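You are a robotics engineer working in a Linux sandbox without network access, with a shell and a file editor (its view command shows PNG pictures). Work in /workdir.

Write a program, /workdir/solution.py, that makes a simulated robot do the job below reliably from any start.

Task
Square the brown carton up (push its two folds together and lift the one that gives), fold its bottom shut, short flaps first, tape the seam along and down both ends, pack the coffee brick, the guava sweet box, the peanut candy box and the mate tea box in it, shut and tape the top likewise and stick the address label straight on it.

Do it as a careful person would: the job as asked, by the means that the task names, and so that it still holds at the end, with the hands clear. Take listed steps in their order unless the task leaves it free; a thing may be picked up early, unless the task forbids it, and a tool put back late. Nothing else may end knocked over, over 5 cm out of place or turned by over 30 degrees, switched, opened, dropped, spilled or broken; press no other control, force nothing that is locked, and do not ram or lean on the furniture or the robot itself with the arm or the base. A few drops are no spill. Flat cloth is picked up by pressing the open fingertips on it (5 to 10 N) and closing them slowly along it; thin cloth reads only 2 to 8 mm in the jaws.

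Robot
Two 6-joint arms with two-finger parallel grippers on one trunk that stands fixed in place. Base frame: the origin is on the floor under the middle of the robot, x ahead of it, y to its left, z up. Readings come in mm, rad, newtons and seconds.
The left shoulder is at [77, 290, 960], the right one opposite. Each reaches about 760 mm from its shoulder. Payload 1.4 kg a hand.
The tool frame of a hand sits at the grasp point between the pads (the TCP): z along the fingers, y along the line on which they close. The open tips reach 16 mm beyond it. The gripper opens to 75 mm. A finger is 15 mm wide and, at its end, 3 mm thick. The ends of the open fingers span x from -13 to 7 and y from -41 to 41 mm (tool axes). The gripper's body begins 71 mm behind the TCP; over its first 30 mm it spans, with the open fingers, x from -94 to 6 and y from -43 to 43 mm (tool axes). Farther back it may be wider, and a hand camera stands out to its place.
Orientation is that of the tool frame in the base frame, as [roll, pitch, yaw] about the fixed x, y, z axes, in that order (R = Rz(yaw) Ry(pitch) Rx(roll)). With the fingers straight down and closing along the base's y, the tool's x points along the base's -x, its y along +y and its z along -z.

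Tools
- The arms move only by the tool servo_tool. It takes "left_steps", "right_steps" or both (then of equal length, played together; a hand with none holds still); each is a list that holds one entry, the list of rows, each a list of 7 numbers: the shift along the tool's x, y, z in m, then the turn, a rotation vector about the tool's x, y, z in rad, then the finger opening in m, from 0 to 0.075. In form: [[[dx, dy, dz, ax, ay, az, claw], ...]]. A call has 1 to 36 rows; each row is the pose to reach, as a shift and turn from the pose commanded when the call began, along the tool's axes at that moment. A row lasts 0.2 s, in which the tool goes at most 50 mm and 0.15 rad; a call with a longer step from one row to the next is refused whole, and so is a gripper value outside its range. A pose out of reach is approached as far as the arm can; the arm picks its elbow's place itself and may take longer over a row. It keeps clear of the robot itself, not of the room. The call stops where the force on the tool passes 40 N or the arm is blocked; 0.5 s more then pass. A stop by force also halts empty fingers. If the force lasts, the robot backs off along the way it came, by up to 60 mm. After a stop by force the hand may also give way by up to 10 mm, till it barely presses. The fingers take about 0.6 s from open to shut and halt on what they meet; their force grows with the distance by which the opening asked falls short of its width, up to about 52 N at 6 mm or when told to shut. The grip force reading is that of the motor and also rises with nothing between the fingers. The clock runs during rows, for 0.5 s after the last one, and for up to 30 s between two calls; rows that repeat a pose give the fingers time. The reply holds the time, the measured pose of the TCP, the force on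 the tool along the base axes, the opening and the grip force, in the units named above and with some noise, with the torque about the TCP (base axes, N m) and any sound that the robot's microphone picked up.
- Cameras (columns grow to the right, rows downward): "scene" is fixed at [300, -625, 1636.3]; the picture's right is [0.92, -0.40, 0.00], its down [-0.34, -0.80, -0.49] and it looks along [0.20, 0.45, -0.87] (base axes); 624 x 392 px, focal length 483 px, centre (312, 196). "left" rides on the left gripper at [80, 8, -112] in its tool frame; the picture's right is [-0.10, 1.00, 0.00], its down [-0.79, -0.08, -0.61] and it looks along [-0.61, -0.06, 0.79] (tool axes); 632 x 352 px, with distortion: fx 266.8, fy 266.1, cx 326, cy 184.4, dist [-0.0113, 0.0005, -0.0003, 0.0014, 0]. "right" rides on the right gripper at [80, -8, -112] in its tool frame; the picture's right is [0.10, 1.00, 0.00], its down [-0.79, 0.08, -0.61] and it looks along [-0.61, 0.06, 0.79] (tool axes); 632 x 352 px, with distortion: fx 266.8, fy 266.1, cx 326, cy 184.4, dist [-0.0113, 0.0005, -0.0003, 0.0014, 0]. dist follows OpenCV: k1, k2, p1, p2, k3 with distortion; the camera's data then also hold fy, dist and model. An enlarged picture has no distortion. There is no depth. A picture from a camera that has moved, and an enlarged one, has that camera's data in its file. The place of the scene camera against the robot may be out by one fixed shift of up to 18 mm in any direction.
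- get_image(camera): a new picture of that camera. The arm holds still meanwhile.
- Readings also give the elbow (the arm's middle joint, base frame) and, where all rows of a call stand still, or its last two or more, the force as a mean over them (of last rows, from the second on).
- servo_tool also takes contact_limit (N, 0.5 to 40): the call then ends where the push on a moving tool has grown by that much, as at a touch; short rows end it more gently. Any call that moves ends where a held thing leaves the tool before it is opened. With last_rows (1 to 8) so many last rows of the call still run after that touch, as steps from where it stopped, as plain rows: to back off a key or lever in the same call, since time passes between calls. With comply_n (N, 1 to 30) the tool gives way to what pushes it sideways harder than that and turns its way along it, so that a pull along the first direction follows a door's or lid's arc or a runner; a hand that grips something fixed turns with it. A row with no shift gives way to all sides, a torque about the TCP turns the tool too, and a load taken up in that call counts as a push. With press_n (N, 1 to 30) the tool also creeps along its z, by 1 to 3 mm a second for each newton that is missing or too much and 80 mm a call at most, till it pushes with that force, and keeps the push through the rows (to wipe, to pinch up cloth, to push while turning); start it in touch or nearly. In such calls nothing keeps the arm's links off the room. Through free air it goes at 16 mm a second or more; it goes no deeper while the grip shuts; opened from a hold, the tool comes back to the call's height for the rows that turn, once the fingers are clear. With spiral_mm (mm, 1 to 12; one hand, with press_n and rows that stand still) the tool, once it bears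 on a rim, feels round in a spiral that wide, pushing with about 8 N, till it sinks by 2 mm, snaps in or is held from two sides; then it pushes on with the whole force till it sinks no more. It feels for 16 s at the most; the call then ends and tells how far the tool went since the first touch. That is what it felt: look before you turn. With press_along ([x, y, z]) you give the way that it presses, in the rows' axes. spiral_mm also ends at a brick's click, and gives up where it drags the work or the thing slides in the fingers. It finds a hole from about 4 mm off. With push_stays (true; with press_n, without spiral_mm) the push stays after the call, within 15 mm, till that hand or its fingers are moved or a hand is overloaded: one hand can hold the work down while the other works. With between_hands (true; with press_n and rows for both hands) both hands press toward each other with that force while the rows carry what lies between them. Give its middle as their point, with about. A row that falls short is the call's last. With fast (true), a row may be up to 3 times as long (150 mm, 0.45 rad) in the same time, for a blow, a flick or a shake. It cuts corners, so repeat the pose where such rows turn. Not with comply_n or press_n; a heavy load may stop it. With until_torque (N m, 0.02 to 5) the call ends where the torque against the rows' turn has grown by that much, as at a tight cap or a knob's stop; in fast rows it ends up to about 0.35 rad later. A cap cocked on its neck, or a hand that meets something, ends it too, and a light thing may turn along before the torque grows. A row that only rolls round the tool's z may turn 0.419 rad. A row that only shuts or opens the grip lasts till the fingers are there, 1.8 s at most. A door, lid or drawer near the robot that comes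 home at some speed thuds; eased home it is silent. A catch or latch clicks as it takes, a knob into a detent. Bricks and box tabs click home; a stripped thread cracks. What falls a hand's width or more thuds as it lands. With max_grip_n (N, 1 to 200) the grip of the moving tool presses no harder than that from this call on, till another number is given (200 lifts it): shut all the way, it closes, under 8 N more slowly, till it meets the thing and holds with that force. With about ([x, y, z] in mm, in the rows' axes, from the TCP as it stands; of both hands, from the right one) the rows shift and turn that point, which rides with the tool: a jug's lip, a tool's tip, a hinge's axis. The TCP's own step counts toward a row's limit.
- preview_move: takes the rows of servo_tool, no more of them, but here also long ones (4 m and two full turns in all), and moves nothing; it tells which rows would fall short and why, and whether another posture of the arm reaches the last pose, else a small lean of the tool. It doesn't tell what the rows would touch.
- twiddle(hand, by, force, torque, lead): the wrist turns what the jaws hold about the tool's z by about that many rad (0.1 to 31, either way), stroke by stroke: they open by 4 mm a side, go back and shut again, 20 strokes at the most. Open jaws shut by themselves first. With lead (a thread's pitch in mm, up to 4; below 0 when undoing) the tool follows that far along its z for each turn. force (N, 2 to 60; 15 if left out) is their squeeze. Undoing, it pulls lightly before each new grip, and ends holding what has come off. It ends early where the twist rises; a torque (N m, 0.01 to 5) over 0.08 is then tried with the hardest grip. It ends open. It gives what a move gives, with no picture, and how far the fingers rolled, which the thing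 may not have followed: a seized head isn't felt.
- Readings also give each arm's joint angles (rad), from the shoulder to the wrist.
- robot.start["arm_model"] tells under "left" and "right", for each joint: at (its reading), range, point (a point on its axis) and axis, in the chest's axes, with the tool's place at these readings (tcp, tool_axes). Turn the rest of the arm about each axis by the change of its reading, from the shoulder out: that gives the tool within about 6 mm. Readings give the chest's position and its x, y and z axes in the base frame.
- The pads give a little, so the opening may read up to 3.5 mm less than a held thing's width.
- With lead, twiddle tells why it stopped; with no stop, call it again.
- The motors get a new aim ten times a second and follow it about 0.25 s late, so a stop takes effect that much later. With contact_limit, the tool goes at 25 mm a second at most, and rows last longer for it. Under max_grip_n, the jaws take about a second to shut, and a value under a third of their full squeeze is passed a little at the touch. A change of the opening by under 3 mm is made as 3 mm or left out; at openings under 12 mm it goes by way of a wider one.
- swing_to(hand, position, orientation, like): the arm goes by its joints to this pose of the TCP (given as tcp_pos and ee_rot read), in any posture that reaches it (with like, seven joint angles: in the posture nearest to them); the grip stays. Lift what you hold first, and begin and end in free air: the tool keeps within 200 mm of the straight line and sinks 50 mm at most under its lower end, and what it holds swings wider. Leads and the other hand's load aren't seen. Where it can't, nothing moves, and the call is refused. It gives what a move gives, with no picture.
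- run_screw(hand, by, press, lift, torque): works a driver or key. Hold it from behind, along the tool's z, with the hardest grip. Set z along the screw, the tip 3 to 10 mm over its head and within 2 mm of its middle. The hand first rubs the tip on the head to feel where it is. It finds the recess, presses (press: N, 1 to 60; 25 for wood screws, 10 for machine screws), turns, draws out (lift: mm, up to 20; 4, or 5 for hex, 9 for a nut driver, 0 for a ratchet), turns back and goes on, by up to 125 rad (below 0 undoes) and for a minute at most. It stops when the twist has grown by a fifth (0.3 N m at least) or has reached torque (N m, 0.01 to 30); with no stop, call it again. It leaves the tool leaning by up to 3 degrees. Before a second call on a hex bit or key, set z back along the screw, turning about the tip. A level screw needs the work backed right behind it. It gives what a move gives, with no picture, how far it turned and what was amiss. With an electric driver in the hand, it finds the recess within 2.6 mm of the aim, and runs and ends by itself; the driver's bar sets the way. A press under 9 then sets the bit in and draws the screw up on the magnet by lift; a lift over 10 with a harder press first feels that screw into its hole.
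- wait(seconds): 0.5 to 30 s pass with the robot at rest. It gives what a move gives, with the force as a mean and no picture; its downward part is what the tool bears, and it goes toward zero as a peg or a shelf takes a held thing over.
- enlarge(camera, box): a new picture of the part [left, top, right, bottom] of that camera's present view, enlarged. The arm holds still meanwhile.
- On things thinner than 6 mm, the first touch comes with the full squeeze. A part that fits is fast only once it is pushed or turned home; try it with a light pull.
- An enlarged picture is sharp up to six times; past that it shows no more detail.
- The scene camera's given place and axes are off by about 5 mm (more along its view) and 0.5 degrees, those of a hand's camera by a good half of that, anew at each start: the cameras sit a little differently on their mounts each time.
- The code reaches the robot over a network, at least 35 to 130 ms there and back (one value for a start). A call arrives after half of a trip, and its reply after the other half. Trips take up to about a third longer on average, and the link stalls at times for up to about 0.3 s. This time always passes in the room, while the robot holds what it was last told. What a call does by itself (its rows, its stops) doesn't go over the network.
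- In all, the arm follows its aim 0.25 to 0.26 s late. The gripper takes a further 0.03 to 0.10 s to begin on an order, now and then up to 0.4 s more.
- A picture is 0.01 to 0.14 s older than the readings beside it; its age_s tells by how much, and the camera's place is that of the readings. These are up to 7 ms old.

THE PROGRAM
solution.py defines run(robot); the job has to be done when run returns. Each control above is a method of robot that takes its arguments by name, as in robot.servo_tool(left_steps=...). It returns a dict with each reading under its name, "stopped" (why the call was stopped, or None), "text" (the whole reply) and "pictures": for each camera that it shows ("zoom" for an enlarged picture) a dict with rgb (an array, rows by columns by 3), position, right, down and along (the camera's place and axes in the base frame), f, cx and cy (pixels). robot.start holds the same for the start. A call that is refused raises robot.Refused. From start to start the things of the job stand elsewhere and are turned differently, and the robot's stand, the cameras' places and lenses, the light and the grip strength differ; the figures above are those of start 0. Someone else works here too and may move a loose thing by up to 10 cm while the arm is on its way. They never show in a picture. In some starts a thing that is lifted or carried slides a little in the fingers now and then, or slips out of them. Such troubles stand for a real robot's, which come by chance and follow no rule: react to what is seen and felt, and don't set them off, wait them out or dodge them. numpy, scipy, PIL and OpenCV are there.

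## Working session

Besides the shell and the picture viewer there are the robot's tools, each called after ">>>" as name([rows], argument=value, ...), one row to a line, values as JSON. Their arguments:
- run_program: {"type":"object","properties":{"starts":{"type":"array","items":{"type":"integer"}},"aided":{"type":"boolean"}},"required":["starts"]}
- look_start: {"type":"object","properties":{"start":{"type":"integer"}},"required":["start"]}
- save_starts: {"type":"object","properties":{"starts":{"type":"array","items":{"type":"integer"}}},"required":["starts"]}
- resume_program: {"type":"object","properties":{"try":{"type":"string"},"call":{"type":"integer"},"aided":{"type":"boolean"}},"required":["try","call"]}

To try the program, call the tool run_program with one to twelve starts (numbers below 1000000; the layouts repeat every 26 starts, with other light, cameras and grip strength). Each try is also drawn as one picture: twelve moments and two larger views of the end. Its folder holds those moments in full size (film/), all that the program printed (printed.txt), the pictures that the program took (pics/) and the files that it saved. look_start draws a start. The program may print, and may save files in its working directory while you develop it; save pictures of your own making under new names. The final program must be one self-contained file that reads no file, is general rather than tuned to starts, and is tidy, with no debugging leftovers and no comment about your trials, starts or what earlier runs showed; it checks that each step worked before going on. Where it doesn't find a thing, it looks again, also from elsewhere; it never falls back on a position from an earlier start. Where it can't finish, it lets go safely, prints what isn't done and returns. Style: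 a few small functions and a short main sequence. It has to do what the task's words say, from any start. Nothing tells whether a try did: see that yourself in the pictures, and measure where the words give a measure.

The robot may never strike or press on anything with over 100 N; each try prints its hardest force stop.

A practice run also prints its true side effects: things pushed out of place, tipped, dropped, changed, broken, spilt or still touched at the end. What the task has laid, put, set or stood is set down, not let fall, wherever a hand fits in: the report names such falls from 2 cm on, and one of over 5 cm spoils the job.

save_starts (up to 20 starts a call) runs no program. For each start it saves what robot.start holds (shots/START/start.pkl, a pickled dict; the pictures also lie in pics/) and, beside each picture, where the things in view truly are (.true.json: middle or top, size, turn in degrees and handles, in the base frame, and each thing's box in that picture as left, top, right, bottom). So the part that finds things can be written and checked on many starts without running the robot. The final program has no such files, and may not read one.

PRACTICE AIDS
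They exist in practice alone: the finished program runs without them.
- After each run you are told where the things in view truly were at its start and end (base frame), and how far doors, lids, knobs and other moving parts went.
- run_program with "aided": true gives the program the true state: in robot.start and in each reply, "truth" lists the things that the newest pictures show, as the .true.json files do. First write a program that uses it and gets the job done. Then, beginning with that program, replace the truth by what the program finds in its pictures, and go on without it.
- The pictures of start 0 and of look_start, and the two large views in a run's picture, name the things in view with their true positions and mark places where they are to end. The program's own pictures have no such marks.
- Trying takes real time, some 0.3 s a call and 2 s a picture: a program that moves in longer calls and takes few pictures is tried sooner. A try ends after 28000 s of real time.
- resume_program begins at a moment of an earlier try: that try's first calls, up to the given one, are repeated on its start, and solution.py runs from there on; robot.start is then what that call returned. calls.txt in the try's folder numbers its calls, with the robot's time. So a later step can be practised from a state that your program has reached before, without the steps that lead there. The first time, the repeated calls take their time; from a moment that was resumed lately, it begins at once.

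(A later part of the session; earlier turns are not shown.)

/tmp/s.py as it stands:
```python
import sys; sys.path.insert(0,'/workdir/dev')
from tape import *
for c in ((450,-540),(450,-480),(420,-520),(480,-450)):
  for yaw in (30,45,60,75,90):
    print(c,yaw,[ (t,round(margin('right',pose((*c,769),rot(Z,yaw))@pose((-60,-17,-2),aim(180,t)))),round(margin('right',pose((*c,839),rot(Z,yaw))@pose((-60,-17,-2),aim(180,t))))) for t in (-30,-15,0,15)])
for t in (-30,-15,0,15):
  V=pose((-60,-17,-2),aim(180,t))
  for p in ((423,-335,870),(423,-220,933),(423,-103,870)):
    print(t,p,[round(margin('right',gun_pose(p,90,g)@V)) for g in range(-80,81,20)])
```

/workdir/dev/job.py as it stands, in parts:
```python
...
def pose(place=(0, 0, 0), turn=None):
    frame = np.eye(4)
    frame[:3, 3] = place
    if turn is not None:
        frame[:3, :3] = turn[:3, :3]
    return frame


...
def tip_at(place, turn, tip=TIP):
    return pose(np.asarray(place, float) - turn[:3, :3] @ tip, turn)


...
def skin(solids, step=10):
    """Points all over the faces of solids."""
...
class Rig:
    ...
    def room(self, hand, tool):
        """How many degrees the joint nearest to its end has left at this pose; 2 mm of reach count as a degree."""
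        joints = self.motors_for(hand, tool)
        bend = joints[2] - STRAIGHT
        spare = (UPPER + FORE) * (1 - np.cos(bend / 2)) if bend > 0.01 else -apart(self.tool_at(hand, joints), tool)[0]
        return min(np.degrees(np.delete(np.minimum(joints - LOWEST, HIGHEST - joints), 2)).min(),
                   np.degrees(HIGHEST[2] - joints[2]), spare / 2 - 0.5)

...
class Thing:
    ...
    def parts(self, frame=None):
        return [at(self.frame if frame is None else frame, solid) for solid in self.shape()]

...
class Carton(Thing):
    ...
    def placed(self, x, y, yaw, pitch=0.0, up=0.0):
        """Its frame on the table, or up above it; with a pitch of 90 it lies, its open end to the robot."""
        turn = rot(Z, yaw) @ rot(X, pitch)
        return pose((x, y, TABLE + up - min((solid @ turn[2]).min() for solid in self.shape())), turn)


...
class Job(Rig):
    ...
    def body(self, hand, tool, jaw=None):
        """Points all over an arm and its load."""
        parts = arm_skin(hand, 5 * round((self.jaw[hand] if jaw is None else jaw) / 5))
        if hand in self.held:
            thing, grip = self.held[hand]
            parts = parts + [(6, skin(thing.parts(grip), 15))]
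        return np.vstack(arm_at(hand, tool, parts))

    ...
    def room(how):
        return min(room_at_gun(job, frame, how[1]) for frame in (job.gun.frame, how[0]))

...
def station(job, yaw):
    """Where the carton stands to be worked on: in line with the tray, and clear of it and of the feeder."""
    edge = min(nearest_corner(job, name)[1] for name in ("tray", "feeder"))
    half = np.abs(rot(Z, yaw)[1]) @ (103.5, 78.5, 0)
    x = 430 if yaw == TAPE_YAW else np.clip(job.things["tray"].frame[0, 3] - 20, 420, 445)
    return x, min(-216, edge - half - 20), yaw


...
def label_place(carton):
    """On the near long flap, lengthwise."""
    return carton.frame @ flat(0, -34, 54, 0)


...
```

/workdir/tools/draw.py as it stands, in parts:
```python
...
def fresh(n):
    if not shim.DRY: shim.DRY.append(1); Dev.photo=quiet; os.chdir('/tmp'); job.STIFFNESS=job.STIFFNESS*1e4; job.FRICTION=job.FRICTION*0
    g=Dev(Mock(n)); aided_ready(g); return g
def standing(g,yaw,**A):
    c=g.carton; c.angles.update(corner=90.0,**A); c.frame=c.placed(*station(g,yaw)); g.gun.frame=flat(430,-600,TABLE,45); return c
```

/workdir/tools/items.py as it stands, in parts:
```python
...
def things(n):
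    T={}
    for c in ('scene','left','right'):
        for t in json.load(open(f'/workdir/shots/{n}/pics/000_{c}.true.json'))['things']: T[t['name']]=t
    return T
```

```bash
cd /workdir && ls runs/099_start47 runs/099_start47/film | head -60; python3 tools/s.py 099:47 | tail -30; cat src/f_things.py
```

```text
runs/099_start47:
calls.txt
ck_0.pkl
ck_1.pkl
ck_2.pkl
ck_3.pkl
ck_4.pkl
ck_5.pkl
ck_6.pkl
ck_7.pkl
ck_8.pkl
ck_9.pkl
film
film.png
log.txt
look001.pkl
look002.pkl
look003.pkl
look004.pkl
look005.pkl
look006.pkl
look007.pkl
look008.pkl
look009.pkl
look010.pkl
look011.pkl
look012.pkl
look013.pkl
look014.pkl
look015.pkl
look016.pkl
look017.pkl
look018.pkl
look019.pkl
look020.pkl
look021.pkl
look022.pkl
look023.pkl
look024.pkl
look025.pkl
look026.pkl
look027.pkl
look028.pkl
look029.pkl
look030.pkl
look031.pkl
look032.pkl
look033.pkl
look034.pkl
look035.pkl
look036.pkl
look037.pkl
look038.pkl
look039.pkl
look040.pkl
look041.pkl
look042.pkl
look043.pkl
look044.pkl
look045.pkl
== 099_start47 |0@67 t.tap mg drag sq drag sq sq |1@133 up ff ff re ff ff ff |2@225 t.tap mg tape t.tap tape tape |3@302 to up |4@333 t.cof bn t.cof put_in p.car t.gua put_in p.car t.pea bn t.pea 
 # 424 pack>put_in:1879 the right forearm leant on something, up to 10 N ; 
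 # 425 pack>put_in:1885 the right forearm leant on something, up to 12 N ; 
 # 426 pack>put_in:1886 the right forearm leant on something, up to 12 N ; put_in p.car t.mat 
 # 445 pack>put_in:1879 the right forearm leant on something, up to 4 N ; 
 # 446 pack>put_in:1885 the right forearm leant on something, up to 7 N ; 
 # 447 pack>put_in:1886 the right forearm leant on something, up to 7 N ; put_in p.car |5@452 ff ff ff |6@492 tape t.tap tape tape |7@551 t.lab <fingers didn't get hold of the label.> lb t.lab 
 # 577 stick_label>take:1205 stopped in row 1 (left hand): the force on the tool changed by as much as was asked; the commanded pose now lies on the ro ; <fingers didn't get hold of the label.> lb t.lab lb |8@616 t.tap mg |9@633 
 real 1924 s, sim 1362 s, 633 calls ;
# ---------------------------------------------------------------- the things

BOARD, FLAP = 3.5, 76.0
WALLS = ("near", "right", "far", "left")
GOODS = {"coffee brick": (75, 48, 40), "guava sweet box": (75, 50, 34), "peanut candy box": (72, 46, 38),
         "mate tea box": (70, 50, 40)}
ROLL, ROLLER = vec(33, 8, 29), vec(141, -50, 29)  # in the tape gun's frame
CARRIES = {"tray": GOODS, "feeder": ["label"]}
FEEDER = 75  # its height
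TRAY_FLOOR = TABLE + 3.5


class Thing:
    """Solids in a frame whose origin lies in the middle of their underside."""

    at_first = pose((0, 0, TABLE + FEEDER))  # about how it lies when the job begins, once it has come to rest

    def __init__(self, name, solids, paints, weight=0.0, floor=TABLE, falls=()):
        self.name, self.solids, self.paints, self.weight, self.floor = name, solids, paints.split(), weight, floor
        self.frame, self.angles, self.seen = None, {}, None
        self.lie, self.falls, self.upset = np.eye(4), falls, False  # once upset, it may lie so turned, on these floors

    def shape(self):
        return [at(self.lie, solid) for solid in self.solids]

    def height(self):
        return max(solid[..., 2].max() for solid in self.shape())

    def resting(self, turn):
        """How it lies in its frame when it is so turned."""
        corners = np.vstack([np.vstack(solid) for solid in self.solids]) @ turn.T
        return pose(-(corners.min(0) + corners.max(0) * (1, 1, 0)) / (2, 2, 1), turn)

    def parts(self, frame=None):
        return [at(self.frame if frame is None else frame, solid) for solid in self.shape()]

    def corners(self):
        return at(self.frame, np.vstack([solid.reshape(-1, 3) for solid in self.shape()]))

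    def middle(self):
        corners = self.corners()
        return (corners.min(0) + corners.max(0)) / 2

    def yaw(self):
        return heading(self.frame[:3, 0])

    def seated(self, frame):
        return flat(*frame[:2, 3], self.floor or frame[2, 3], heading(frame[:3, 0]))

    def like(self, frame, **angles):
        """A copy that has come to rest from this frame."""
        twin = copy(self)
        twin.angles = self.angles | angles
        twin.frame = twin.seated(frame)
        return twin

    def turned(self, degrees):
        return self.like(pose(self.frame[:3, 3], rot(Z, degrees) @ self.frame[:3, :3]))

    def ranges(self):
        """The least and the most of each angle that is free."""
        return {}

    def turns(self):
        return range(0, 360, 30) if len(self.shape()) > 1 else range(-60, 91, 30)

    def stances(self):
        """How it may lie if a step has gone wrong."""
        if not (self.upset and self.falls):
            return [self, self.seen] if self.seen else []
        twins = [copy(self) for _ in self.falls]
        for twin, (turn, floor) in zip(twins, self.falls):
            twin.lie, twin.floor = self.resting(turn), floor
        return [twin.like(self.frame) for twin in twins]


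def hinge(wall, corner):
    """The frame at the upper edge of a carton's wall, inside: x along it, y inward."""
    ways = [200 * X, 150 * rot(Z, corner) @ X]
    ways += [-way for way in ways]
    k = WALLS.index(wall)
    return pose(ways[k - 1] / 2 + (47 if k % 2 else 50.5) * Z, axes(Z, ways[k]))


@lru_cache(maxsize=1000)
def panels(wall, corner, upper, lower):
    """A wall and its two flaps, at these angles."""
    half, free = (100, 100) if wall in ("near", "far") else (75, 71.5)
    frame, flap = hinge(wall, corner), block((-free, free), (-BOARD, 0), (0, FLAP))
    high = 2 * frame[2, 3]
    return [at(frame, block((-half, half), (-BOARD, 0), (-high, 0))), at(frame @ pose(turn=rot(X, -upper)), flap),
            at(frame @ pose(-high * Z, rot(Y, 180) @ rot(X, -lower)), flap)]


class Carton(Thing):
    """Its frame lies amid the walls: x from left to right, z toward the end whose flaps are worked on."""

    at_first = pose(turn=rot(Z, -90) @ rot(X, 90))

    def __init__(self):
        super().__init__("carton", [], "card", 0.6)
        self.angles = dict.fromkeys(WALLS, 0.0) | {"corner": 2.0}  # of these flaps, and between the walls
        self.other_end = 0.0  # the angle of the other flaps

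    def hinge(self, wall):
        return hinge(wall, self.angles["corner"])

    def flap(self, wall, angle=None):
        """The frame of a flap on the table: z from its hinge to its edge."""
        return self.frame @ self.hinge(wall) @ pose(turn=rot(X, -(self.angles[wall] if angle is None else angle)))

    def shape(self):
        return sum((panels(wall, self.angles["corner"], self.angles[wall], self.other_end) for wall in WALLS), []) + self.solids

    def folded(self, *walls):
        return min(self.angles[wall] for wall in walls)

    def stands(self):
        return self.frame[2, 2] > 0.7

    def seated(self, frame):
        return self.placed(*frame[:2, 3], heading(frame[:3, 0]), 0 if frame[2, 2] > 0.7 else 90)

    def ranges(self):
        flaps = dict.fromkeys(("near", "far", "left", "right") if self.stands() else (), (-25, 90))
        return ({"corner": (45 if self.stands() else 2, 110)} if self.other_end < 45 else {}) | flaps

    def turns(self):
        return range(0, 360, 30) if self.angles["corner"] < 50 else range(-60, 91, 30)

    def stances(self):
        loose = self.seen and self.other_end < 45 and not self.stands()
        return super().stances() + [self.like(self.frame, corner=corner) for corner in (2, 18, 36, 56, 80) if loose]

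    def placed(self, x, y, yaw, pitch=0.0, up=0.0):
        """Its frame on the table, or up above it; with a pitch of 90 it lies, its open end to the robot."""
        turn = rot(Z, yaw) @ rot(X, pitch)
        return pose((x, y, TABLE + up - min((solid @ turn[2]).min() for solid in self.shape())), turn)


def make_gun():
    solids = [drum(*ROLL[:2], 55, (4, 54)), drum(*ROLL[:2], 37.5, (3, 55)), block((-152, -25), (-28, -6), (13, 45)),
              drum(*ROLLER[:2], 12.5, (4, 54)), prism([(-41, -40), (150, -55), (67, 22), (-41, 17)], (0, 1.5))]
    turns = np.eye(3), rot(Y, -4) @ rot(X, 180), rot(X, 90) @ rot(Z, 6.7), rot(X, -90) @ rot(Z, -21.5)
    return Thing("tape gun", solids, "yellow red red black mirror", 5.0, falls=[(turn, TABLE) for turn in turns])


def make_box(name, paint):
    solid = block(*np.outer(GOODS[name], (-0.5, 0.5))) + GOODS[name][2] / 2 * Z
    falls = [(np.eye(3), TRAY_FLOOR), (rot(X, 90), TRAY_FLOOR), (rot(Y, 90), TRAY_FLOOR), (np.eye(3), TRAY_FLOOR + 39)]
    return Thing(name, [solid], paint, 1.5, TRAY_FLOOR, falls)


def make_things():
    things = [Carton(), make_gun(), Thing("label", [block((-50, 50), (-35, 35), (0, 0.3))], "white", floor=None),
              Thing("feeder", [block((-51, 59), (-60, 60), (0, FEEDER))], "black"),
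              *map(make_box, reversed(GOODS), ("green", "yellow", "pink", "brown")),
              Thing("tray", [block((-100, 100), (-85, 85), (0, 12))], "steel")]
    return {thing.name: thing for thing in things}
```

View /workdir/runs/099_start47/film.png

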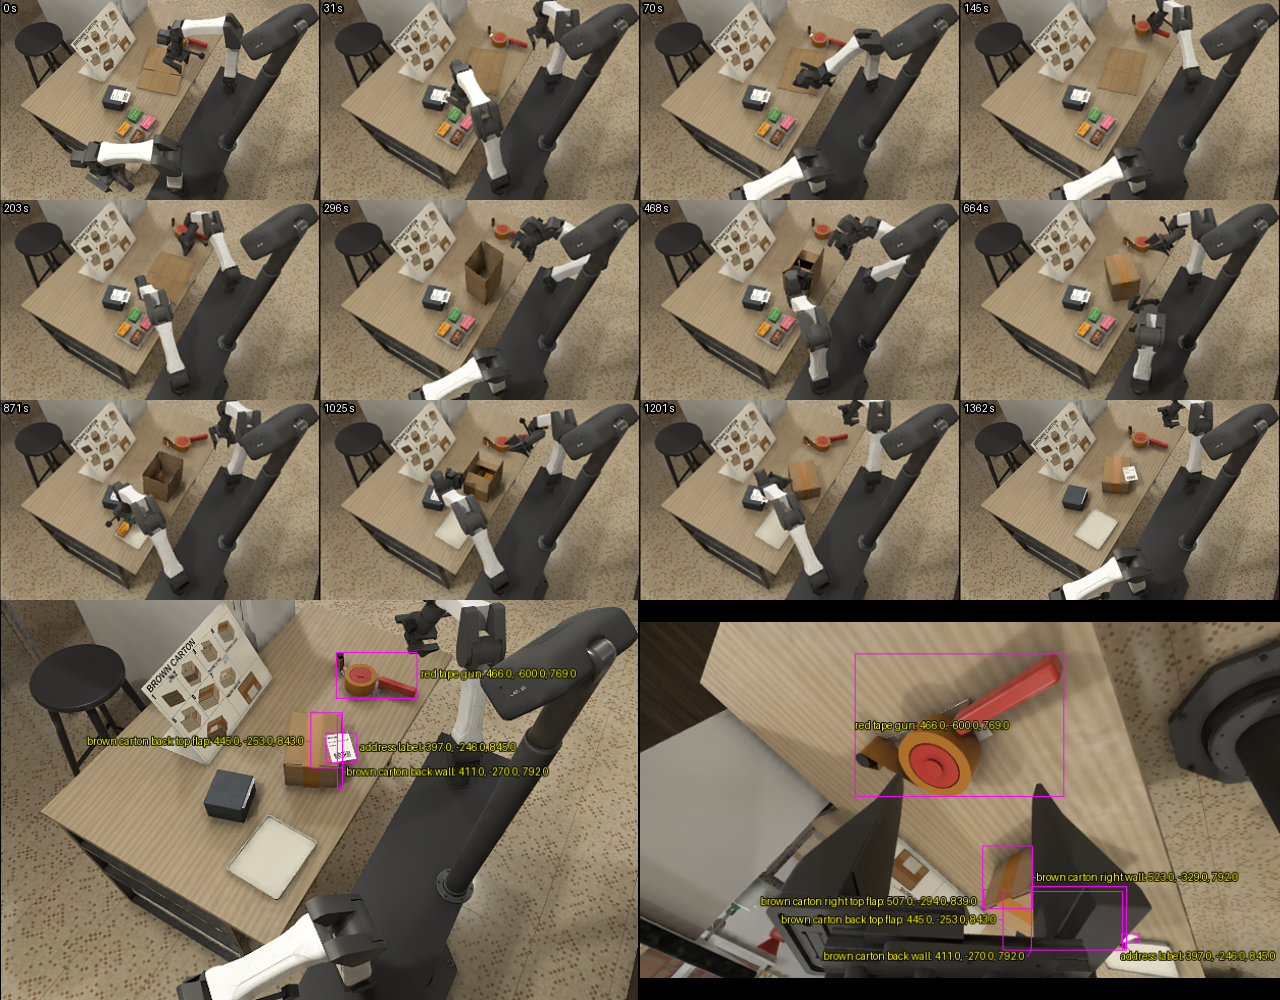

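```bash
cd /workdir && cat dev/shim.py; cat tools/draw.py | head -40; cat tools/drypack.py
```

```text
"""Development harness round job.Job: log, truth in place of vision, checkpoints, saved looks, dry checks."""
import copy,hashlib,io,os,pickle,re,sys,time,traceback
os.environ.setdefault('OPENBLAS_NUM_THREADS','1')
import job
from job import *
from PIL import Image
cv2.setNumThreads(1)
np.set_printoptions(precision=1,suppress=True,linewidth=190)
DRY=[]; OPT=dict(truth=True,cache=True,keep=True); G=[None]
def log(*a):
    with open('log.txt','a') as f: print(*a,file=f)
job.print=lambda *a:(log('PRINT',*a),print(*a))
class Box(job.Thing): pass
job.Box=Box; NEW=make_things()
def _set(s,d):
    s.__dict__.update(d)
    if 'lie' not in d: s.lie=np.eye(4); s.upset=d.get('fell',False)
    s.falls=NEW[s.name].falls
    if s.name=='tape gun': s.solids,s.paints=NEW[s.name].solids,NEW[s.name].paints
job.Thing.__setstate__=_set
def I(v): return '('+','.join('%d'%round(x) for x in np.ravel(v))+')'
def corners(xs,ys,zs): return np.array([(x,y,z) for x in xs for y in ys for z in zs],float)
NAMES={'tape gun':'red tape gun','tray':'pantry tray','feeder':'label feeder','label':'address label'}
def true_state(thing,T):
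    """frame (and angles) of a thing by the truth; None if it isn't listed"""
    if thing.name=='carton':
        if 'brown carton' not in T: return None
        c=T['brown carton']; t=c['tilt']; w=T['right wall']['now'] if 'right wall' in T else thing.angles['corner']; flip=thing.other_end>45
        now=lambda k,d:T[k]['now'] if k in T else d
        up=T['front bottom flap']['pivot'][2]>c['centre'][2] if 'front bottom flap' in T else not flip
        pitch=90-(t if up else -t)+(180 if flip else 0)
        R=rot(Z,c['yaw'])@rot(X,pitch); r=np.radians(w); k=-1 if flip else 1
        A=dict(zip(WALLS,('back','right','front','left') if flip else ('front','right','back','left')))
        A={a:now(b+(' top flap' if flip else ' bottom flap'),thing.angles[a]) for a,b in A.items()}; A['corner']=180-w if flip else w
        return pose(vec(*c['centre'])+R@vec(75*np.cos(r),k*(1.75+75*np.sin(r)),0),R),A
    t=T.get(NAMES.get(thing.name,thing.name))
    if t is None: return None
    if thing.name=='tape gun' and t['tilt']>45:
        c=vec(*t['centre']); d=c-t['handles'][0]; f=flat(0,0,TABLE,heading(d)-heading(thing.lie[:3,:3]@(94,17,0)))
        return pose((c-at(f@thing.lie,(0,0,29)))*(1,1,0))@f,None
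    yaw=t['yaw']+(90 if thing.name in('label','feeder') else 0)
    if thing.name=='label' and t['centre'][2]>830 and thing.frame is not None: yaw=thing.yaw()+wrap(yaw-thing.yaw(),180)
    return flat(*t['centre'][:2],t['centre'][2]-t['size'][2]/2,yaw),None
def tell(thing,st=None):
    f,A=st or (thing.frame,getattr(thing,'angles',None))
    return f'{thing.name.split()[0]}{"" if thing.lie[2,2]>.9 else " LIE"+I(thing.lie[2,:3])} {I(f[:3,3])} y{heading(f[:3,0]):.0f} t{np.degrees(np.arccos(np.clip(f[2,2],-1,1))):.0f}'+(' '+' '.join(f'{k[0]}{v:.0f}' for k,v in A.items()) if A else '')
def pack_view(v):
    v=copy(v); v.rgb=cv2.imencode('.png',v.rgb)[1]; v.free=cv2.imencode('.png',v.free)[1]; return v
def unpack_view(v):
    v=copy(v); v.rgb=cv2.imdecode(v.rgb,-1); v.free=cv2.imdecode(v.free,-1); return v
real_fit,real_find,real_best=job.fit,job.find_things,job.best_fit; Q=[]
def dev_best(e,*a):
    r=real_best(e,*a); Q.append((e.name,r[0],r[1])); return r
job.best_fit=dev_best
def errors(t,st):
    per=180 if t.name in GOODS or t.name in('tray','label') else 90 if t.name=='feeder' else 360
    f,A=st; return (t.frame-f)[:3,3],wrap(t.yaw()-heading(f[:3,0]),per),{k:t.angles[k]-A[k] for k in A or {}}
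def off_text(t,st):
    if st is None: return ' (no truth)'
    d,y,A=errors(t,st); tilt=np.degrees(np.arccos(np.clip(st[0][:3,2]@t.frame[:3,2],-1,1)))
    return ' e'+I(d)+f' y{y:.0f}'*int(abs(y)>2.5)+f' TILT{tilt:.0f}'*int(tilt>6+abs(y))+''.join(f' {k[0]}{v:+.0f}' for k,v in A.items() if abs(v)>(3.5 if k=='corner' else 7))
def dev_find(g,V):
    Q.clear(); t=time.time(); ok=real_find(g,V)
    pickle.dump(dict(views=[pack_view(v) for v in V],truth=g.truth,points=g.points),open('survey.pkl','wb'))
    log('found',*[n[:3]+'/'.join('%d'%(100*q) for m,q,_ in Q if m==n)+(off_text(t_,true_state(t_,g.truth)) if g.truth else I(t_.frame[:2,3])) if t_.seen else n+' NO' for n,t_ in g.things.items()],'%.0fs'%(time.time()-t))
    return ok
real_cal=job.calibrate
def dev_cal(g,V): g.points=real_cal(g,V); return g.points
job.find_things,job.calibrate=dev_find,dev_cal
def dev_fit(thing,views,others,*a,**k):
    g=G[0]
    if DRY: return True
    T={k:t for k,t in g.truth.items() if t['n']>=g.n-len(views)+1}; st=true_state(thing,T); g.k+=1; prior=tell(thing)
    if OPT['keep']: pickle.dump(dict(thing=thing,others=others,views=[pack_view(v) for v in views],true=st,truth=T,where=g.where(3),n=g.n,args=(a,k),hands={h:(g.read(h),g.width(h)) for h in SIDE}),open(f'look{g.k:03d}.pkl','wb'))
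    if OPT['truth']:
        ok=st is not None
        if ok:
            thing.frame=st[0]
            if st[1]: thing.angles.update(st[1])
            thing.seen=copy(thing)
        log(f'[{g.n} t={g.now["time_s"]:.0f}] L{g.k}',g.where(2),tell(thing) if ok else 'NOT SEEN','| was',prior.split(' y')[0].split()[-1])
    else:
        t=time.time(); ok=real_fit(thing,views,others,*a,**k)
        log(f'[{g.n} t={g.now["time_s"]:.0f}] L{g.k}',g.where(2),(tell(thing)+(off_text(thing,st) if g.truth else '')) if ok else 'NOT SEEN '+(tell(thing,st) if st else thing.name),'q%d'%(100*Q[-1][1]))
    return ok
job.fit=dev_fit
class Dev(job.Job):
    def __init__(s,robot,ck=None):
        s.n=0; s.k=0; s.truth={}; s.mem={}; G[0]=s
        if ck: s.__dict__.update(pickle.load(open(ck,'rb'))); s.robot=robot; s.now=robot.start
        else: super().__init__(robot)
        s.take(robot.start)
    def take(s,r):
        for t in r.get('truth',[]) or []: s.truth[t['name'].replace('brown carton ','')]=dict(t,n=s.n)
    def call(s,name,**a):
        r=super().call(name,**a); s.n+=1; s.take(r); s.sounds=getattr(s,'sounds',[])+r.get('heard','').replace(',',' ').split()
        for line in r['text'].split('\n'):
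            if name not in('get_image','enlarge') and line and not re.match(r"(stops so far|heard: (rip|snap)|time_s|left_|right_|chest|(left|right) joints allow)",line): log('  #',s.n,s.where(),line[:170])
        return r
    def play(s,ways,jaws=None,hold=0,**o):
        for h,w in ways.items():
            m=[s.room(h,T) for T in w]
            if min(m)<(OPT.get('room',3) if DRY else -0.5):
                q=s.motors_for(h,w[int(np.argmin(m))]); log('!! reach',s.where(),h,'%.0f'%min(m),'joint',1+np.minimum(q-LOWEST,HIGHEST-q).argmin(),'row',int(np.argmin(m)),'/',len(m))
        if DRY: s.near(ways,jaws or {})
        s.sounds=[]
        try: return super().play(ways,jaws,hold,**o)
        finally:
            heard=''.join(w[0] for w in s.sounds)
            if not DRY:
                t=f'{s.n} t{s.now["time_s"]:.0f} {s.where(1)}'
                for h,w in ways.items(): r=s.read(h); t+=f' |{h[0]} {I(at(r,TIP))} e{I(at(r,TIP)-at(w[-1],TIP))} F{I(s.force(h))} w{s.width(h):.0f}'
                if 'right' in s.held and s.held['right'][0] is s.gun and s.gun.frame[2,3]>850: t+=s.roller(OPT.get('gun') and s.first_press())
                with open('trace.txt','a') as f: print(t,heard,file=f)
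    def first_press(s):
        f=sys._getframe()
        while f and f.f_code.co_name!='roll': f=f.f_back
        return f and f.f_locals['number']==0 and f.f_locals['more']==0
    def roller(s,box=None):
        t=f' roller {I(at(inv(seam(s.carton))@s.gun.frame,ROLLER))}'
        if box:
            V=s.scene_photos(s.gun); pickle.dump(dict(thing=s.gun,others=[s.carton],views=[pack_view(v) for v in V],truth=s.truth,true=None,where='roll'),open(f'gun{s.n:04d}.pkl','wb'))
            if s.truth['red tape gun']['n']<s.n: return t
            G_=s.truth['red tape gun']; st=true_state(s.carton,s.truth); L=inv(st[0]@flat(0,0,54,180))
            c=at(L,G_['centre']); d=unit(c-at(L,G_['handles'][0])); y=unit(np.cross(Y,d)); x,y=[np.cos(.179)*d-np.sin(.179)*y,np.sin(.179)*d+np.cos(.179)*y]
            t+=f' true {I(c+141*x-50*y)} lean {np.degrees(np.arctan2(x[0],-x[2])):.0f} ax {I(57*(L@s.gun.frame)[[0,2],2])} cart {I(at(inv(seam(s.carton)),st[0][:3,3])[:2])} {heading(st[0][:3,0])-s.carton.yaw():.0f}'
        return t
    def where(s,k=2): return '>'.join(f.name+(f':{f.lineno}' if i==k-1 else '') for i,f in enumerate([f for f in traceback.extract_stack() if f.filename.endswith('job.py') and f.name not in ('play','move','go','shift','grip','swing','settle','persist','call','glance','look','travel','<lambda>','run','act','roll','hover','gun_at')][-k:]))
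    def near(s,ways,jaws):
        n=len(next(iter(ways.values()))); W={h:ways.get(h,[s.goal[h]]*n) for h in SIDE}; J={h:jaws.get(h,s.jaw[h]) for h in SIDE}; out=[]
        rows=sorted(set([*range(n-1,-1,-2)])); B={h:[s.body(h,W[h][i],J[h]) for i in (rows if h in ways else [0])] for h in SIDE}
        if len(ways)==2: d=min(gap(a,cKDTree(b)) for a,b in zip(*B.values()))
        else: d=gap(np.vstack(B[next(iter(ways))]),cKDTree(B[other(next(iter(ways)))][0]))
        if d<8: out.append(f'hands {d:.0f}')
        loads=[t for t,_ in s.held.values()]; moving='travel' in [f.name for f in traceback.extract_stack()]
        for h in ways:
            P=np.vstack(B[h])
            if moving and P[:,2].min()<TABLE+5: out.append(f'{h} table {P[:,2].min()-TABLE:.0f}')
            for k,c in [(t.name,skin(t.parts(),7)) for t in s.things.values() if t not in loads and t.frame is not None and (moving or t is not s.carton)]+[('stand',STAND),('card',s.clutter)]:
                if len(c) and (d:=gap(P,cKDTree(c)))<5.5 and not (not moving and k in (*GOODS,'tape gun','label','tray') and re.search('take|put_|stick|dab',s.where(3))): out.append(f'{h} {k} {d:.0f}')
        if out: log('!! near',s.where(),'(travel)'*moving,*out)
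    def save(s,name):
        if DRY: return
        pickle.dump({k:v for k,v in s.__dict__.items() if k!='robot'},open(f'ck_{name}.pkl','wb')); log(f'CK {name} call {s.n}')
    def st(s,tag='',hands=SIDE):
        t=f'[{s.n}] {tag}'
        for h in hands:
            r=s.read(h); c=s.goal[h]; t+=f' |{h[0]} {I(at(r,TIP))} e{I(at(r,TIP)-at(c,TIP))} F{I(s.force(h))} w{s.width(h):.0f}'
        log(t)
def aided_ready(g):
    """survey and calibration (cached by start), things by the truth"""
    key='/workdir/cal/K'+hashlib.md5(str([g.robot.start[h+'_tcp_pos'] for h in SIDE]).encode()+g.robot.start['pictures']['scene']['rgb'][:4].tobytes()*0).hexdigest()[:8]+'.pkl'
    if DRY:
        for h in SIDE: g.swing(h,parked(h))
        g.overview=View(g.robot.start['pictures']['scene'],'scene')
    elif OPT['cache'] and os.path.exists(key):
        for h in SIDE: g.anchor(h); g.swing(h,parked(h))
        d=pickle.load(open(key,'rb')); g.truth=d.pop('truth'); g.__dict__.update(d)
        for h in SIDE: g.goal[h]=g.tool_at(h,g.aimed[h])
    else:
        V=survey(g); calibrate(g,V); g.overview=V[0]
        pickle.dump({k:getattr(g,k) for k in('zero','base','mount','overview','truth','clutter')},open(key,'wb'))
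        pickle.dump(dict(views=[pack_view(v) for v in V],truth=g.truth,clutter=g.clutter),open('survey.pkl','wb'))
    for t in g.things.values():
        st=true_state(t,g.truth); t.frame=st[0]
    g.gun_home=g.gun.frame
    if not len(g.clutter): g.clutter=skin([block((0,60),(-260,200),(740,1000))],25)+vec(g.label.frame[0,3]+180,-200,0)
def runner(robot,steps=None,ck=None,main=None):
    g=Dev(robot,ck); t=time.time()
    try:
        for i in steps if steps is not None else ():
            if DRY: log('>>',i)
            (aided_ready if i==0 and OPT['truth'] else STEPS[i][1])(g); g.save(str(i))
        if main: main(g)
    except Exception: log(traceback.format_exc()[-700:])
    log('real %.0f s, sim %.0f s, %d calls'%(time.time()-t,g.now['time_s'],g.n))
def auto_ck(robot,pattern):
    import glob
    def off(f): n=pickle.load(open(f,'rb'))['now']; return sum(norm(vec(*n[h+'_tcp_pos'])-robot.start[h+'_tcp_pos']) for h in SIDE)+abs(n['time_s']-robot.start['time_s'])
    return min(glob.glob('/workdir/runs/'+pattern),key=off)
"""draw(g, tools) -> top and rear view of arms and things"""
import sys; sys.path.insert(0,'/workdir/tools'); sys.path.insert(0,'/workdir/dev')
from dry import *
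def draw(g,tools=None,jaws={},text='',k=0.55):
    top=np.full((int(700*k),int(1200*k),3),255,np.uint8); rear=np.full((int(420*k),int(1200*k),3),255,np.uint8)
    def put(part,col):
        p=np.vstack(part)
        for im,uv in ((top,np.c_[450-p[:,1],750-p[:,0]]),(rear,np.c_[450-p[:,1],1150-p[:,2]])):
            cv2.polylines(im,[cv2.convexHull((uv*k).astype(np.int32))],True,col,1,cv2.LINE_AA)
    put(block((-100,135),(-450,450),(700,885)),(200,200,200))
    for t in g.things.values():
        for p in t.parts(): put(p,(150,90,0) if t is g.carton else (0,140,0))
    for h in SIDE:
        T=(tools or {}).get(h,g.goal[h])
        for p in arm_at(h,T,arm_solids(h,jaws.get(h,g.jaw[h]))): put(p,(0,0,220) if h=='left' else (220,0,0))
    cv2.putText(top,text,(4,14),0,0.45,(0,0,0))
    return np.vstack([top,rear])
def sheet(ims,cols=2,out='/workdir/view/m.png'):
    while len(ims)%cols: ims.append(ims[0]*0)
    Image.fromarray(np.vstack([np.hstack(ims[i:i+cols]) for i in range(0,len(ims),cols)])).save(out)
def fresh(n):
    if not shim.DRY: shim.DRY.append(1); Dev.photo=quiet; os.chdir('/tmp'); job.STIFFNESS=job.STIFFNESS*1e4; job.FRICTION=job.FRICTION*0
    g=Dev(Mock(n)); aided_ready(g); return g
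def standing(g,yaw,**A):
    c=g.carton; c.angles.update(corner=90.0,**A); c.frame=c.placed(*station(g,yaw)); g.gun.frame=flat(430,-600,TABLE,45); return c
import sys; sys.path.insert(0,'/workdir/tools')
from draw import *
import job as J
ob,op=J.bring_near,J.put_in
def b(g,good,l):
    t=time.time(); f=I(good.frame[:2,3]); r=ob(g,good,l); out.append(f'{good.name[:3]}{f}->{I(good.frame[:3,3])}y{good.yaw():.0f} {time.time()-t:.0f}s' if r else good.name[:3]+' NO'); return r
def p(g,good,how,slot): out.append(f'{good.name[:3].upper()}{how}'); return op(g,good,how,slot)
J.bring_near,J.put_in=b,p
for n in map(int,sys.argv[1:]):
    g=fresh(n); c=standing(g,-80); c.other_end=90; c.frame=c.placed(*station(g,-80)); out=[]
    try: pack(g)
    except Trouble as e: out.append('FAIL')
    print(n,*out[:12],flush=True)
```

```bash
cd /workdir && cat > /tmp/lab.py <<'E'
import sys; sys.path.insert(0,'/workdir/tools')
from draw import *
for n in range(26):
    g=fresh(n); c=standing(g,TAPE_YAW,near=90,far=90,left=90,right=90); c.other_end=90; c.frame=c.placed(*station(g,TAPE_YAW))
    for k in GOODS: g.things.pop(k)
    L=g.label; ob=cKDTree(skin(c.parts(),6)); out=[]
    for toward,side in ((0,0),(-12,0),(-24,0),(-36,0),(-12,12),(-24,12)):
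        grip=tip_at((-33,side,0),aim(toward,68,90)); T=L.frame@grip
        tools=[T,T@pose(-45*Z),pose(30*Z-60*L.frame[:3,0])@T]
        P=pose(5*Z)@label_place(c)@grip
        out.append('%3.0f/%2.0f/%2.0f'%(min(gap(g.body('left',t,36),ob) for t in tools),min(g.room('left',t) for t in tools),min(g.room('left',pose(z*Z)@P) for z in (0,60))))
    print(n,I(L.frame[:3,3]),'%3.0f'%L.yaw(),I(c.frame[:2,3]),I(at(inv(g.things['feeder'].frame),L.frame[:3,3])),*out,sep=' | ')
E
python3 /tmp/lab.py
```

```text
0 | (611,29,815) |  -9 | (430,-216) | (-33,0,76) |  40/39/34 |  40/32/28 |  40/26/22 |  40/18/14 |  40/32/27 |  40/25/21
1 | (570,156,815) |  10 | (430,-216) | (-33,0,75) |  40/40/34 |  40/27/28 |  40/18/22 |  40/15/14 |  40/25/27 |  40/17/21
2 | (576,83,815) | -23 | (430,-216) | (-33,0,75) |  40/21/34 |  40/20/28 |  40/13/22 |  40/ 2/14 |  40/21/27 |  40/12/21
3 | (622,100,815) |   0 | (430,-216) | (-33,0,76) |  40/41/34 |  40/32/28 |  40/27/22 |  40/20/14 |  40/30/27 |  40/26/21
4 | (576,141,815) |   5 | (430,-216) | (-33,0,75) |  40/37/34 |  40/25/28 |  40/18/22 |  40/17/14 |  40/23/27 |  40/17/21
5 | (522,0,815) |   0 | (430,-239) | (-33,0,76) |  19/34/35 |  40/38/28 |  40/27/22 |  40/20/15 |  40/36/28 |  40/25/22
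6 | (522,0,815) |   0 | (430,-216) | (-33,0,76) |   1/34/34 |  24/38/28 |  40/27/22 |  40/20/14 |  33/36/27 |  40/25/21
7 | (527,51,815) |   4 | (430,-216) | (-33,0,76) |  38/33/34 |  40/34/28 |  40/23/22 |  40/16/14 |  40/32/27 |  40/21/21
8 | (526,-43,815) |   7 | (430,-259) | (-33,0,75) |   1/26/35 |   5/36/29 |  28/41/23 |  40/31/16 |  14/36/28 |  38/39/22
9 | (572,50,815) |   0 | (430,-217) | (-33,0,76) |  40/42/34 |  40/33/28 |  40/25/22 |  40/22/14 |  40/31/27 |  40/24/21
10 | (526,20,815) |   0 | (430,-216) | (-33,1,76) |  15/35/34 |  37/35/28 |  40/24/22 |  40/19/14 |  40/33/27 |  40/22/21
11 | (522,50,815) |   0 | (430,-227) | (-33,0,75) |  40/37/34 |  40/29/28 |  40/19/22 |  40/15/15 |  40/27/28 |  40/18/21
12 | (608,33,815) |   5 | (430,-216) | (-33,0,75) |  11/38/34 |  31/41/28 |  40/34/22 |  40/27/14 |  40/40/27 |  40/32/21
13 | (571,94,815) |  10 | (430,-216) | (-33,0,75) |  40/35/34 |  40/37/28 |  40/26/22 |  40/20/14 |  40/35/27 |  40/24/21
14 | (622,0,815) |   0 | (430,-239) | (-33,0,75) |  19/43/35 |  39/39/28 |  40/32/22 |  40/26/15 |  40/38/28 |  40/31/22
15 | (560,72,815) |   7 | (430,-216) | (-33,1,76) |  40/35/34 |  40/36/28 |  40/25/22 |  40/20/14 |  40/34/27 |  40/24/21
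16 | (562,61,815) |   6 | (430,-216) | (-33,0,75) |  40/35/34 |  40/37/28 |  40/26/22 |  40/21/14 |  40/35/27 |  40/24/21
17 | (576,105,815) |  -1 | (430,-216) | (-33,-1,76) |  40/35/34 |  40/25/28 |  40/19/22 |  40/20/14 |  40/23/27 |  40/18/21
18 | (572,0,815) |   0 | (430,-216) | (-33,0,75) |   1/38/34 |  18/40/28 |  36/31/22 |  40/27/14 |  29/39/27 |  40/30/21
19 | (574,87,815) |   4 | (430,-216) | (-33,0,75) |  40/41/34 |  40/31/28 |  40/23/22 |  40/20/14 |  40/30/27 |  40/22/21
20 | (574,86,815) |  11 | (430,-216) | (-33,0,75) |  40/33/34 |  40/40/28 |  40/28/22 |  40/22/14 |  40/37/27 |  40/26/21
21 | (574,8,815) |  17 | (430,-216) | (-33,0,75) |   1/24/34 |   1/33/28 |   8/44/22 |  28/35/14 |   1/33/27 |  19/44/21
22 | (615,-17,815) |  -3 | (430,-251) | (-33,0,75) |  23/44/35 |  40/38/29 |  40/31/22 |  40/25/15 |  40/37/28 |  40/31/22
23 | (625,72,815) | -10 | (430,-233) | (-33,0,75) |  40/36/35 |  40/29/28 |  40/23/22 |  40/15/15 |  40/29/28 |  40/22/21
24 | (624,117,815) |  -3 | (430,-216) | (-33,0,75) |  40/36/34 |  40/28/28 |  40/25/22 |  40/17/14 |  40/27/27 |  40/24/21
25 | (568,34,815) | -19 | (430,-216) | (-33,0,75) |  40/28/34 |  40/23/28 |  40/20/22 |  40/11/14 |  40/22/27 |  40/19/21
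```

```bash
cd /workdir && grep -H "slipped\|no longer" runs/09*/log.txt runs/08*/log.txt | sed 's/runs.//; s/.log.txt:PRINT Once more, as//' | awk '{k=$1; $1=""; a[k]=a[k] ";" $0} END{for(k in a) print k, a[k]}' | sed 's/ out of the fingers.//g; s/is no longer where it was./MOVED/g' | sort | cut -c1-260; cat src/l_tape.py
```

```text
085_start5 ; the peanut candy box slipped; the peanut candy box slipped; the peanut candy box slipped
085_start6 ; the tape gun MOVED
086_start18 ; the carton MOVED
086_start3 ; the tape gun slipped
087_start27 ; the coffee brick MOVED; the tape gun MOVED
087_start28 ; the tape gun MOVED
087_start34 ; the coffee brick slipped; the tape gun slipped; the tape gun slipped
087_start48 ; the tape gun MOVED; the tape gun slipped; the tape gun MOVED; the tape gun slipped; the tape gun slipped; the tape gun slipped
088_start34 ; the guava sweet box slipped; the peanut candy box MOVED; the peanut candy box MOVED
088_start34/log.txt:ssed: ; the peanut candy box is no longer where it was
088_start48 ; the tape gun slipped
089_start49 ; the tape gun slipped; the tape gun slipped
090_start35 ; the mate tea box MOVED
090_start36 ; the tape gun slipped; the tape gun slipped
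090_start39 ; the tape gun slipped; the tape gun slipped
095_start37/log.txt: ; raise Missed(f"the {thing.name} slipped, thing)
095_start37/log.txt:job.Missed: ; the tape gun slipped out of the fingers
096_start37 ; the tape gun slipped
099_start50 ; the peanut candy box MOVED
099_start51 ; the peanut candy box slipped
# ---------------------------------------------------------------- taping

STRIP = block((-103, 103), (-24, 24), (54, 54.6))
FLEX = 4.0  # by how much the roller is read deeper than it lies when it presses
DROOP = -3.0  # and how far beside the seam, as the gun's weight bends the wrist


def seam(carton):
    """The frame in the middle of the shut end; the tape is drawn along its x."""
    return carton.frame @ flat(0, 0, 54, 180)


def hold_shut(job):
    """The left hand gathers both long flaps between its open fingers, and presses them down."""
    carton = job.carton
    tool = seam(carton) @ tip_at((30, 0, 0), aim(180, 55))
    between = np.mean([at(carton.flap(wall), (0, -BOARD, FLAP)) for wall in ("near", "far")], 0) - carton.frame[:3, 3]
    job.travel("left", pose((*between[:2], 80)) @ tool, 75)
    job.settle("left")
    job.go("left", pose((*between[:2], 40)) @ tool, speed=40)
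    job.go("left", pose(15 * Z) @ tool, 55, speed=30)
    job.go("left", loaded("left", pose(2 * Z) @ tool, -24 * Z), speed=30)
    carton.angles.update(near=90.0, far=90.0)


def hold_aside(job):
    """The left hand makes way for the gun, and goes on pressing beside the seam."""
    line = seam(job.carton)
    tool = line @ tip_at((10, -56, 2), aim(138, 65, -90))
    job.go("left", pose(25 * Z + 20 * line[:3, 0]) @ job.read("left"), speed=80)
    job.go("left", pose(25 * Z) @ tool, 0)
    job.go("left", loaded("left", tool, -24 * Z), speed=40)


def gun_at(job, x, z, lean, push=(0, 0, 0), off=(0, 0, 0)):
    """The right hand's pose for the roller to lie at a place by the seam, and to push there."""
    line = seam(job.carton)
    frame = line @ pose(vec(x, DROOP, z) + off, rot(Y, -lean) @ axes(Y, -Z)) @ pose(-ROLLER)
    return loaded("right", job.carrying("right", frame), line[:3, :3] @ push, at(job.held["right"][1], ROLLER))


def way_to_carton(job):
    """The right hand's way with the gun, which stays low and is turned on its nose before it comes near."""
    start, end = job.goal["right"], gun_at(job, -165, -54, 12)
    joints = np.r_[job.motors_for("right", start)[0], job.motors_for("right", end)[1:]]
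    tools = job.joint_way("right", start, job.tool_at("right", joints))
    return [pose((TABLE + 28 - job.body("right", tool)[:, 2].min()) * Z) @ tool for tool in tools] + [end]


def hover(job, *places):
    job.go("right", [gun_at(job, *place) for place in places], speed=60, spin=30, hold=1)
    job.settle("right", at(job.held["right"][1], ROLLER))


def unrolled(job):
    """The most rips that were heard with no snap between them; the roll gives one for each 20 mm that stick."""
    return max(piece.count("rip") for piece in " ".join(job.heard).split("snap"))


def roll(job, inward, force, places, rips):
    """Presses the tape on place by place, harder where it doesn't take, till so many rips are heard.
    Tells whether they were, and how far the face has given way."""
    off = FLEX * inward
    job.heard.clear()
    for number, (x, z, lean) in enumerate(places):
        due = min(unrolled(job) + 1, number + 1, rips)
        for more in (0, 1, 2.5):
            job.go("right", gun_at(job, x, z, lean, (force + more) * inward, off), speed=25, spin=25, hold=1)
            error = at(inv(seam(job.carton)) @ job.gun.frame, ROLLER) - (x, DROOP, z)
            off = np.where(inward, np.clip(error, -15, 15), np.clip(off - 0.6 * error, -25, 25))
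            if error @ inward > 20:
                return False, 0
            if unrolled(job) >= due:
                break
        if min(unrolled(job), number + 1) >= rips:
            break
    return unrolled(job) >= rips, off @ inward - FLEX


def draw_tape(job):
    """Rolls the tape up the right end, along the seam in two stretches, and down the left end. Tells where it took."""
    def along(*xs):
        return [(x, 12.5, np.interp(x, (-30, 45, 90), (0, -16, -32))) for x in xs]

    hover(job, (-136, -54, 12))
    up, slid = roll(job, X, 4.5, [(-116, z, 12) for z in (-52, -36, -18, -11, -61)], 3)
    job.carton.frame = job.carton.frame @ pose(-slid * X)
    hover(job, (-128, -14, 12), (-122, 25, 5), (-90, 25, 0))
    first, _ = roll(job, -Z, 7, along(-90, -68, -50, -30, -24), 4)
    hold_aside(job)
    second, _ = roll(job, -Z, 7, along(-7, 10, 30, 50, 70, 89, 95), 6)
    hover(job, (92, 26, -36), (134, 22, -54), (132, -20, -56))
    edge, _ = roll(job, -X, 4.5, [(116, -20, -56)], 1)
    hover(job, (132, -20, -56), (132, -35, -56))  # lifted, as it would catch on the wall's edge
    down, _ = roll(job, -X, 4.5, [(116, z, -56) for z in (-35, -50, -57)], 2)
    job.go("right", [gun_at(job, 134, -40, -56), gun_at(job, 150, 50, -40)], speed=60)
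    job.go("left", job.raised("left", job.read("left") @ pose(-40 * Z), 30))
    job.go("right", [gun_at(job, 0, 50, -10), gun_at(job, -165, 45, 5)], speed=200)
    return [up, first, second, edge and down]


def tape(job):
    carton, gun, taped = job.carton, job.gun, np.zeros(4, bool)

    def shut():
        return carton.folded("near", "far") > 75

    def act():
        if max(carton.angles["near"], carton.angles["far"]) < 70:
            reposition(job, TAPE_YAW)
        gun_aside(job, [skin([drum(*carton.frame[:2, 3], 245, (740, 760))])], [AHEAD, REVERSED])
        hold_shut(job)
        job.look(carton, ["right"])
        if not shut():
            raise Missed("the long flaps didn't shut")
        park = gun.frame
        take_gun(job, REVERSED, 30)
        way = way_to_carton(job)
        job.go("right", way, speed=220)
        taped[draw_tape(job)] = True
        carton.solids = [STRIP]
        job.go("right", way[-2::-1], speed=220)
        put_down(job, "right", park, 60)
        job.look(gun, ["right"])

    persist(job, carton, lambda: shut() and taped.all(), act, 9)
```

```bash
cd /workdir && grep -H "robot's body\|would meet" runs/*/log.txt | cut -c1-250 | tail -40; tail -12 runs/099_start36/trace.txt; tail -22 runs/099_start36/log.txt | cut -c1-200
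```

```text
runs/010_start3/log.txt:  # 31 right hand out of reach, approached as far as the arm can: row 4 (row 4: the arm would meet the other arm; short by 8.0 mm and 0.0 rad)
runs/021_start17/log.txt:  # 7 right hand out of reach, approached as far as the arm can: row 10 (row 10: the arm would meet the other arm; short by 4.0 mm and 0.14 rad)
runs/046_start17/log.txt:  # 139 right hand out of reach, approached as far as the arm can: row 4 (row 4: the arm would meet the other arm; short by 1.0 mm and 0.122 rad)
runs/046_start17/log.txt:  # 141 right hand out of reach, approached as far as the arm can: row 1 (row 1: the arm would meet the other arm; short by 7.0 mm and 0.0 rad)
runs/046_start17/log.txt:  # 144 left hand out of reach, approached as far as the arm can: row 1 (row 1: the arm would meet the other arm; short by 3.0 mm and 0.07 rad)
runs/046_start17/log.txt:  # 149 left hand out of reach, approached as far as the arm can: row 2 (row 2: the arm would meet the other arm; short by 3.0 mm and 0.0 rad)
runs/050_start17/log.txt:  # 160 right hand out of reach, approached as far as the arm can: row 1 (row 1: the arm would meet the other arm; short by 11.0 mm and 0.07 rad)
runs/050_start17/log.txt:  # 161 right hand out of reach, approached as far as the arm can: row 1 (row 1: the arm would meet the other arm; short by 13.0 mm and 0.035 rad)
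runs/079_start9/log.txt:  # 421 pack left hand out of reach, approached as far as the arm can: row 20 (row 20: the arm would meet the other arm; short by 25.0 mm and 0.105 rad)
runs/086_start16/log.txt:  # 341 tip_over><genexpr>:721 left hand out of reach, approached as far as the arm can: row 18 (row 18: the arm would meet the robot's body; short by 7.0 mm and 0.087 rad)
runs/087_start40/log.txt:  # 587 turn_over>tip_over:1531 left hand out of reach, approached as far as the arm can: row 3 (row 3: the arm would meet the robot's body; short by 8.0 mm and 0.0 rad)
runs/087_start40/log.txt:  # 590 turn_over>tip_over:1531 left hand out of reach, approached as far as the arm can: row 2 (row 2: the arm would meet the robot's body; short by 43.0 mm and 0.017 rad)
runs/087_start40/log.txt:  # 593 turn_over>tip_over:1531 left hand out of reach, approached as far as the arm can: row 2 (row 2: the arm would meet the robot's body; short by 42.0 mm and 0.017 rad)
runs/087_start48/log.txt:  # 491 tip_over><genexpr>:1053 left hand out of reach, approached as far as the arm can: row 22 (row 22: the arm would meet the robot's body; short by 5.0 mm and 0.052 rad)
runs/099_start36/log.txt:  # 353 take_box>take:1197 right hand out of reach, approached as far as the arm can: row 5 (row 5: the arm would meet the robot's body; short by 13.0 mm and 0.017 rad)
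runs/099_start36/log.txt:  # 356 take_box>take:1197 right hand out of reach, approached as far as the arm can: row 2 (row 2: the arm would meet the robot's body; short by 8.0 mm and 0.0 rad)
runs/099_start36/log.txt:  # 359 take_box>take:1197 right hand out of reach, approached as far as the arm can: row 2 (row 2: the arm would meet the robot's body; short by 10.0 mm and 0.0 rad)
345 t806 put_down:1220 |l (311,-91,761) e(0,0,-1) F(-1,2,2) w62 
346 t807 put_down:1221 |l (314,-95,824) e(4,-4,2) F(1,0,0) w62 
347 t808 <genexpr>:1085 |l (315,-94,895) e(4,-4,3) F(0,0,-1) w62 
348 t813 bring_near:1844 |l (287,-7,843) e(-1,0,0) F(0,0,1) w75 
351 t818 park:1095 |l (198,489,933) e(-2,-1,3) F(0,0,-1) w75 
352 t824 <genexpr>:1085 |r (279,-64,1010) e(-2,-1,1) F(-1,-1,-2) w75 
353 t826 take:1197 |r (287,-69,831) e(-1,1,10) F(-1,0,1) w72 
355 t828 take:1197 |r (286,-69,872) e(-1,0,1) F(-1,0,-1) w72 
356 t830 take:1197 |r (288,-71,828) e(0,-1,8) F(0,0,1) w72 
358 t832 take:1197 |r (288,-72,868) e(0,-1,-1) F(0,0,-1) w72 
359 t833 take:1197 |r (288,-69,831) e(0,1,10) F(-1,1,1) w72 
361 t835 take:1197 |r (288,-69,872) e(0,0,1) F(0,1,-1) w72 
[328 t=771] L22 pack>put_in:1888 guava (457,-170,747) y-85 t0 e(-5,0,0) q34
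[331 t=775] L23 pack carton (424,-213,794) y-88 t0 n0 r0 f0 l2 c90 e(-1,2,2) q32
[335 t=788] L24 take_box>take:1198 peanut (421,139,744) y76 t0 e(-1,0,0) q22
[350 t=813] L25 pack>bring_near:1844 peanut (298,-80,744) y137 t0 e(-3,1,4) q45
  # 353 take_box>take:1197 right hand out of reach, approached as far as the arm can: row 5 (row 5: the arm would meet the robot's body; short by 13.0 mm and 0.017 rad)
  # 356 take_box>take:1197 right hand out of reach, approached as far as the arm can: row 2 (row 2: the arm would meet the robot's body; short by 8.0 mm and 0.0 rad)
  # 359 take_box>take:1197 right hand out of reach, approached as far as the arm can: row 2 (row 2: the arm would meet the robot's body; short by 10.0 mm and 0.0 rad)
^^^^^^^^^^^^^^^
  File "/workdir/dev/job.py", line 1868, in put_in
    take_box(job, "right", good, how)
    ~~~~~~~~^^^^^^^^^^^^^^^^^^^^^^^^^
  File "/workdir/dev/job.py", line 1814, in take_box
    take(job, hand, good, box_grip(good, *how), 72, (28, 58), squeeze=12)
    ~~~~^^^^^^^^^^^^^^^^^^^^^^^^^^^^^^^^^^^^^^^^^^^^^^^^^^^^^^^^^^^^^^^^^
  File "/workdir/dev/job.py", line 1197, in take
    job.travel(hand, job.leant(hand, pose(way_in) @ seen @ grip, 3), jaw)
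    ~~~~~~~~~~^^^^^^^^^^^^^^^^^^^^^^^^^^^^^^^^^^^^^^^^^^^^^^^^^^^^^^^^^^^
  File "/workdir/dev/job.py", line 1090, in travel
    raise Trouble(f"the {hand} arm is stopped on its way")
job.Trouble: the right arm is stopped on its way

real 1185 s, sim 835 s, 361 calls
```

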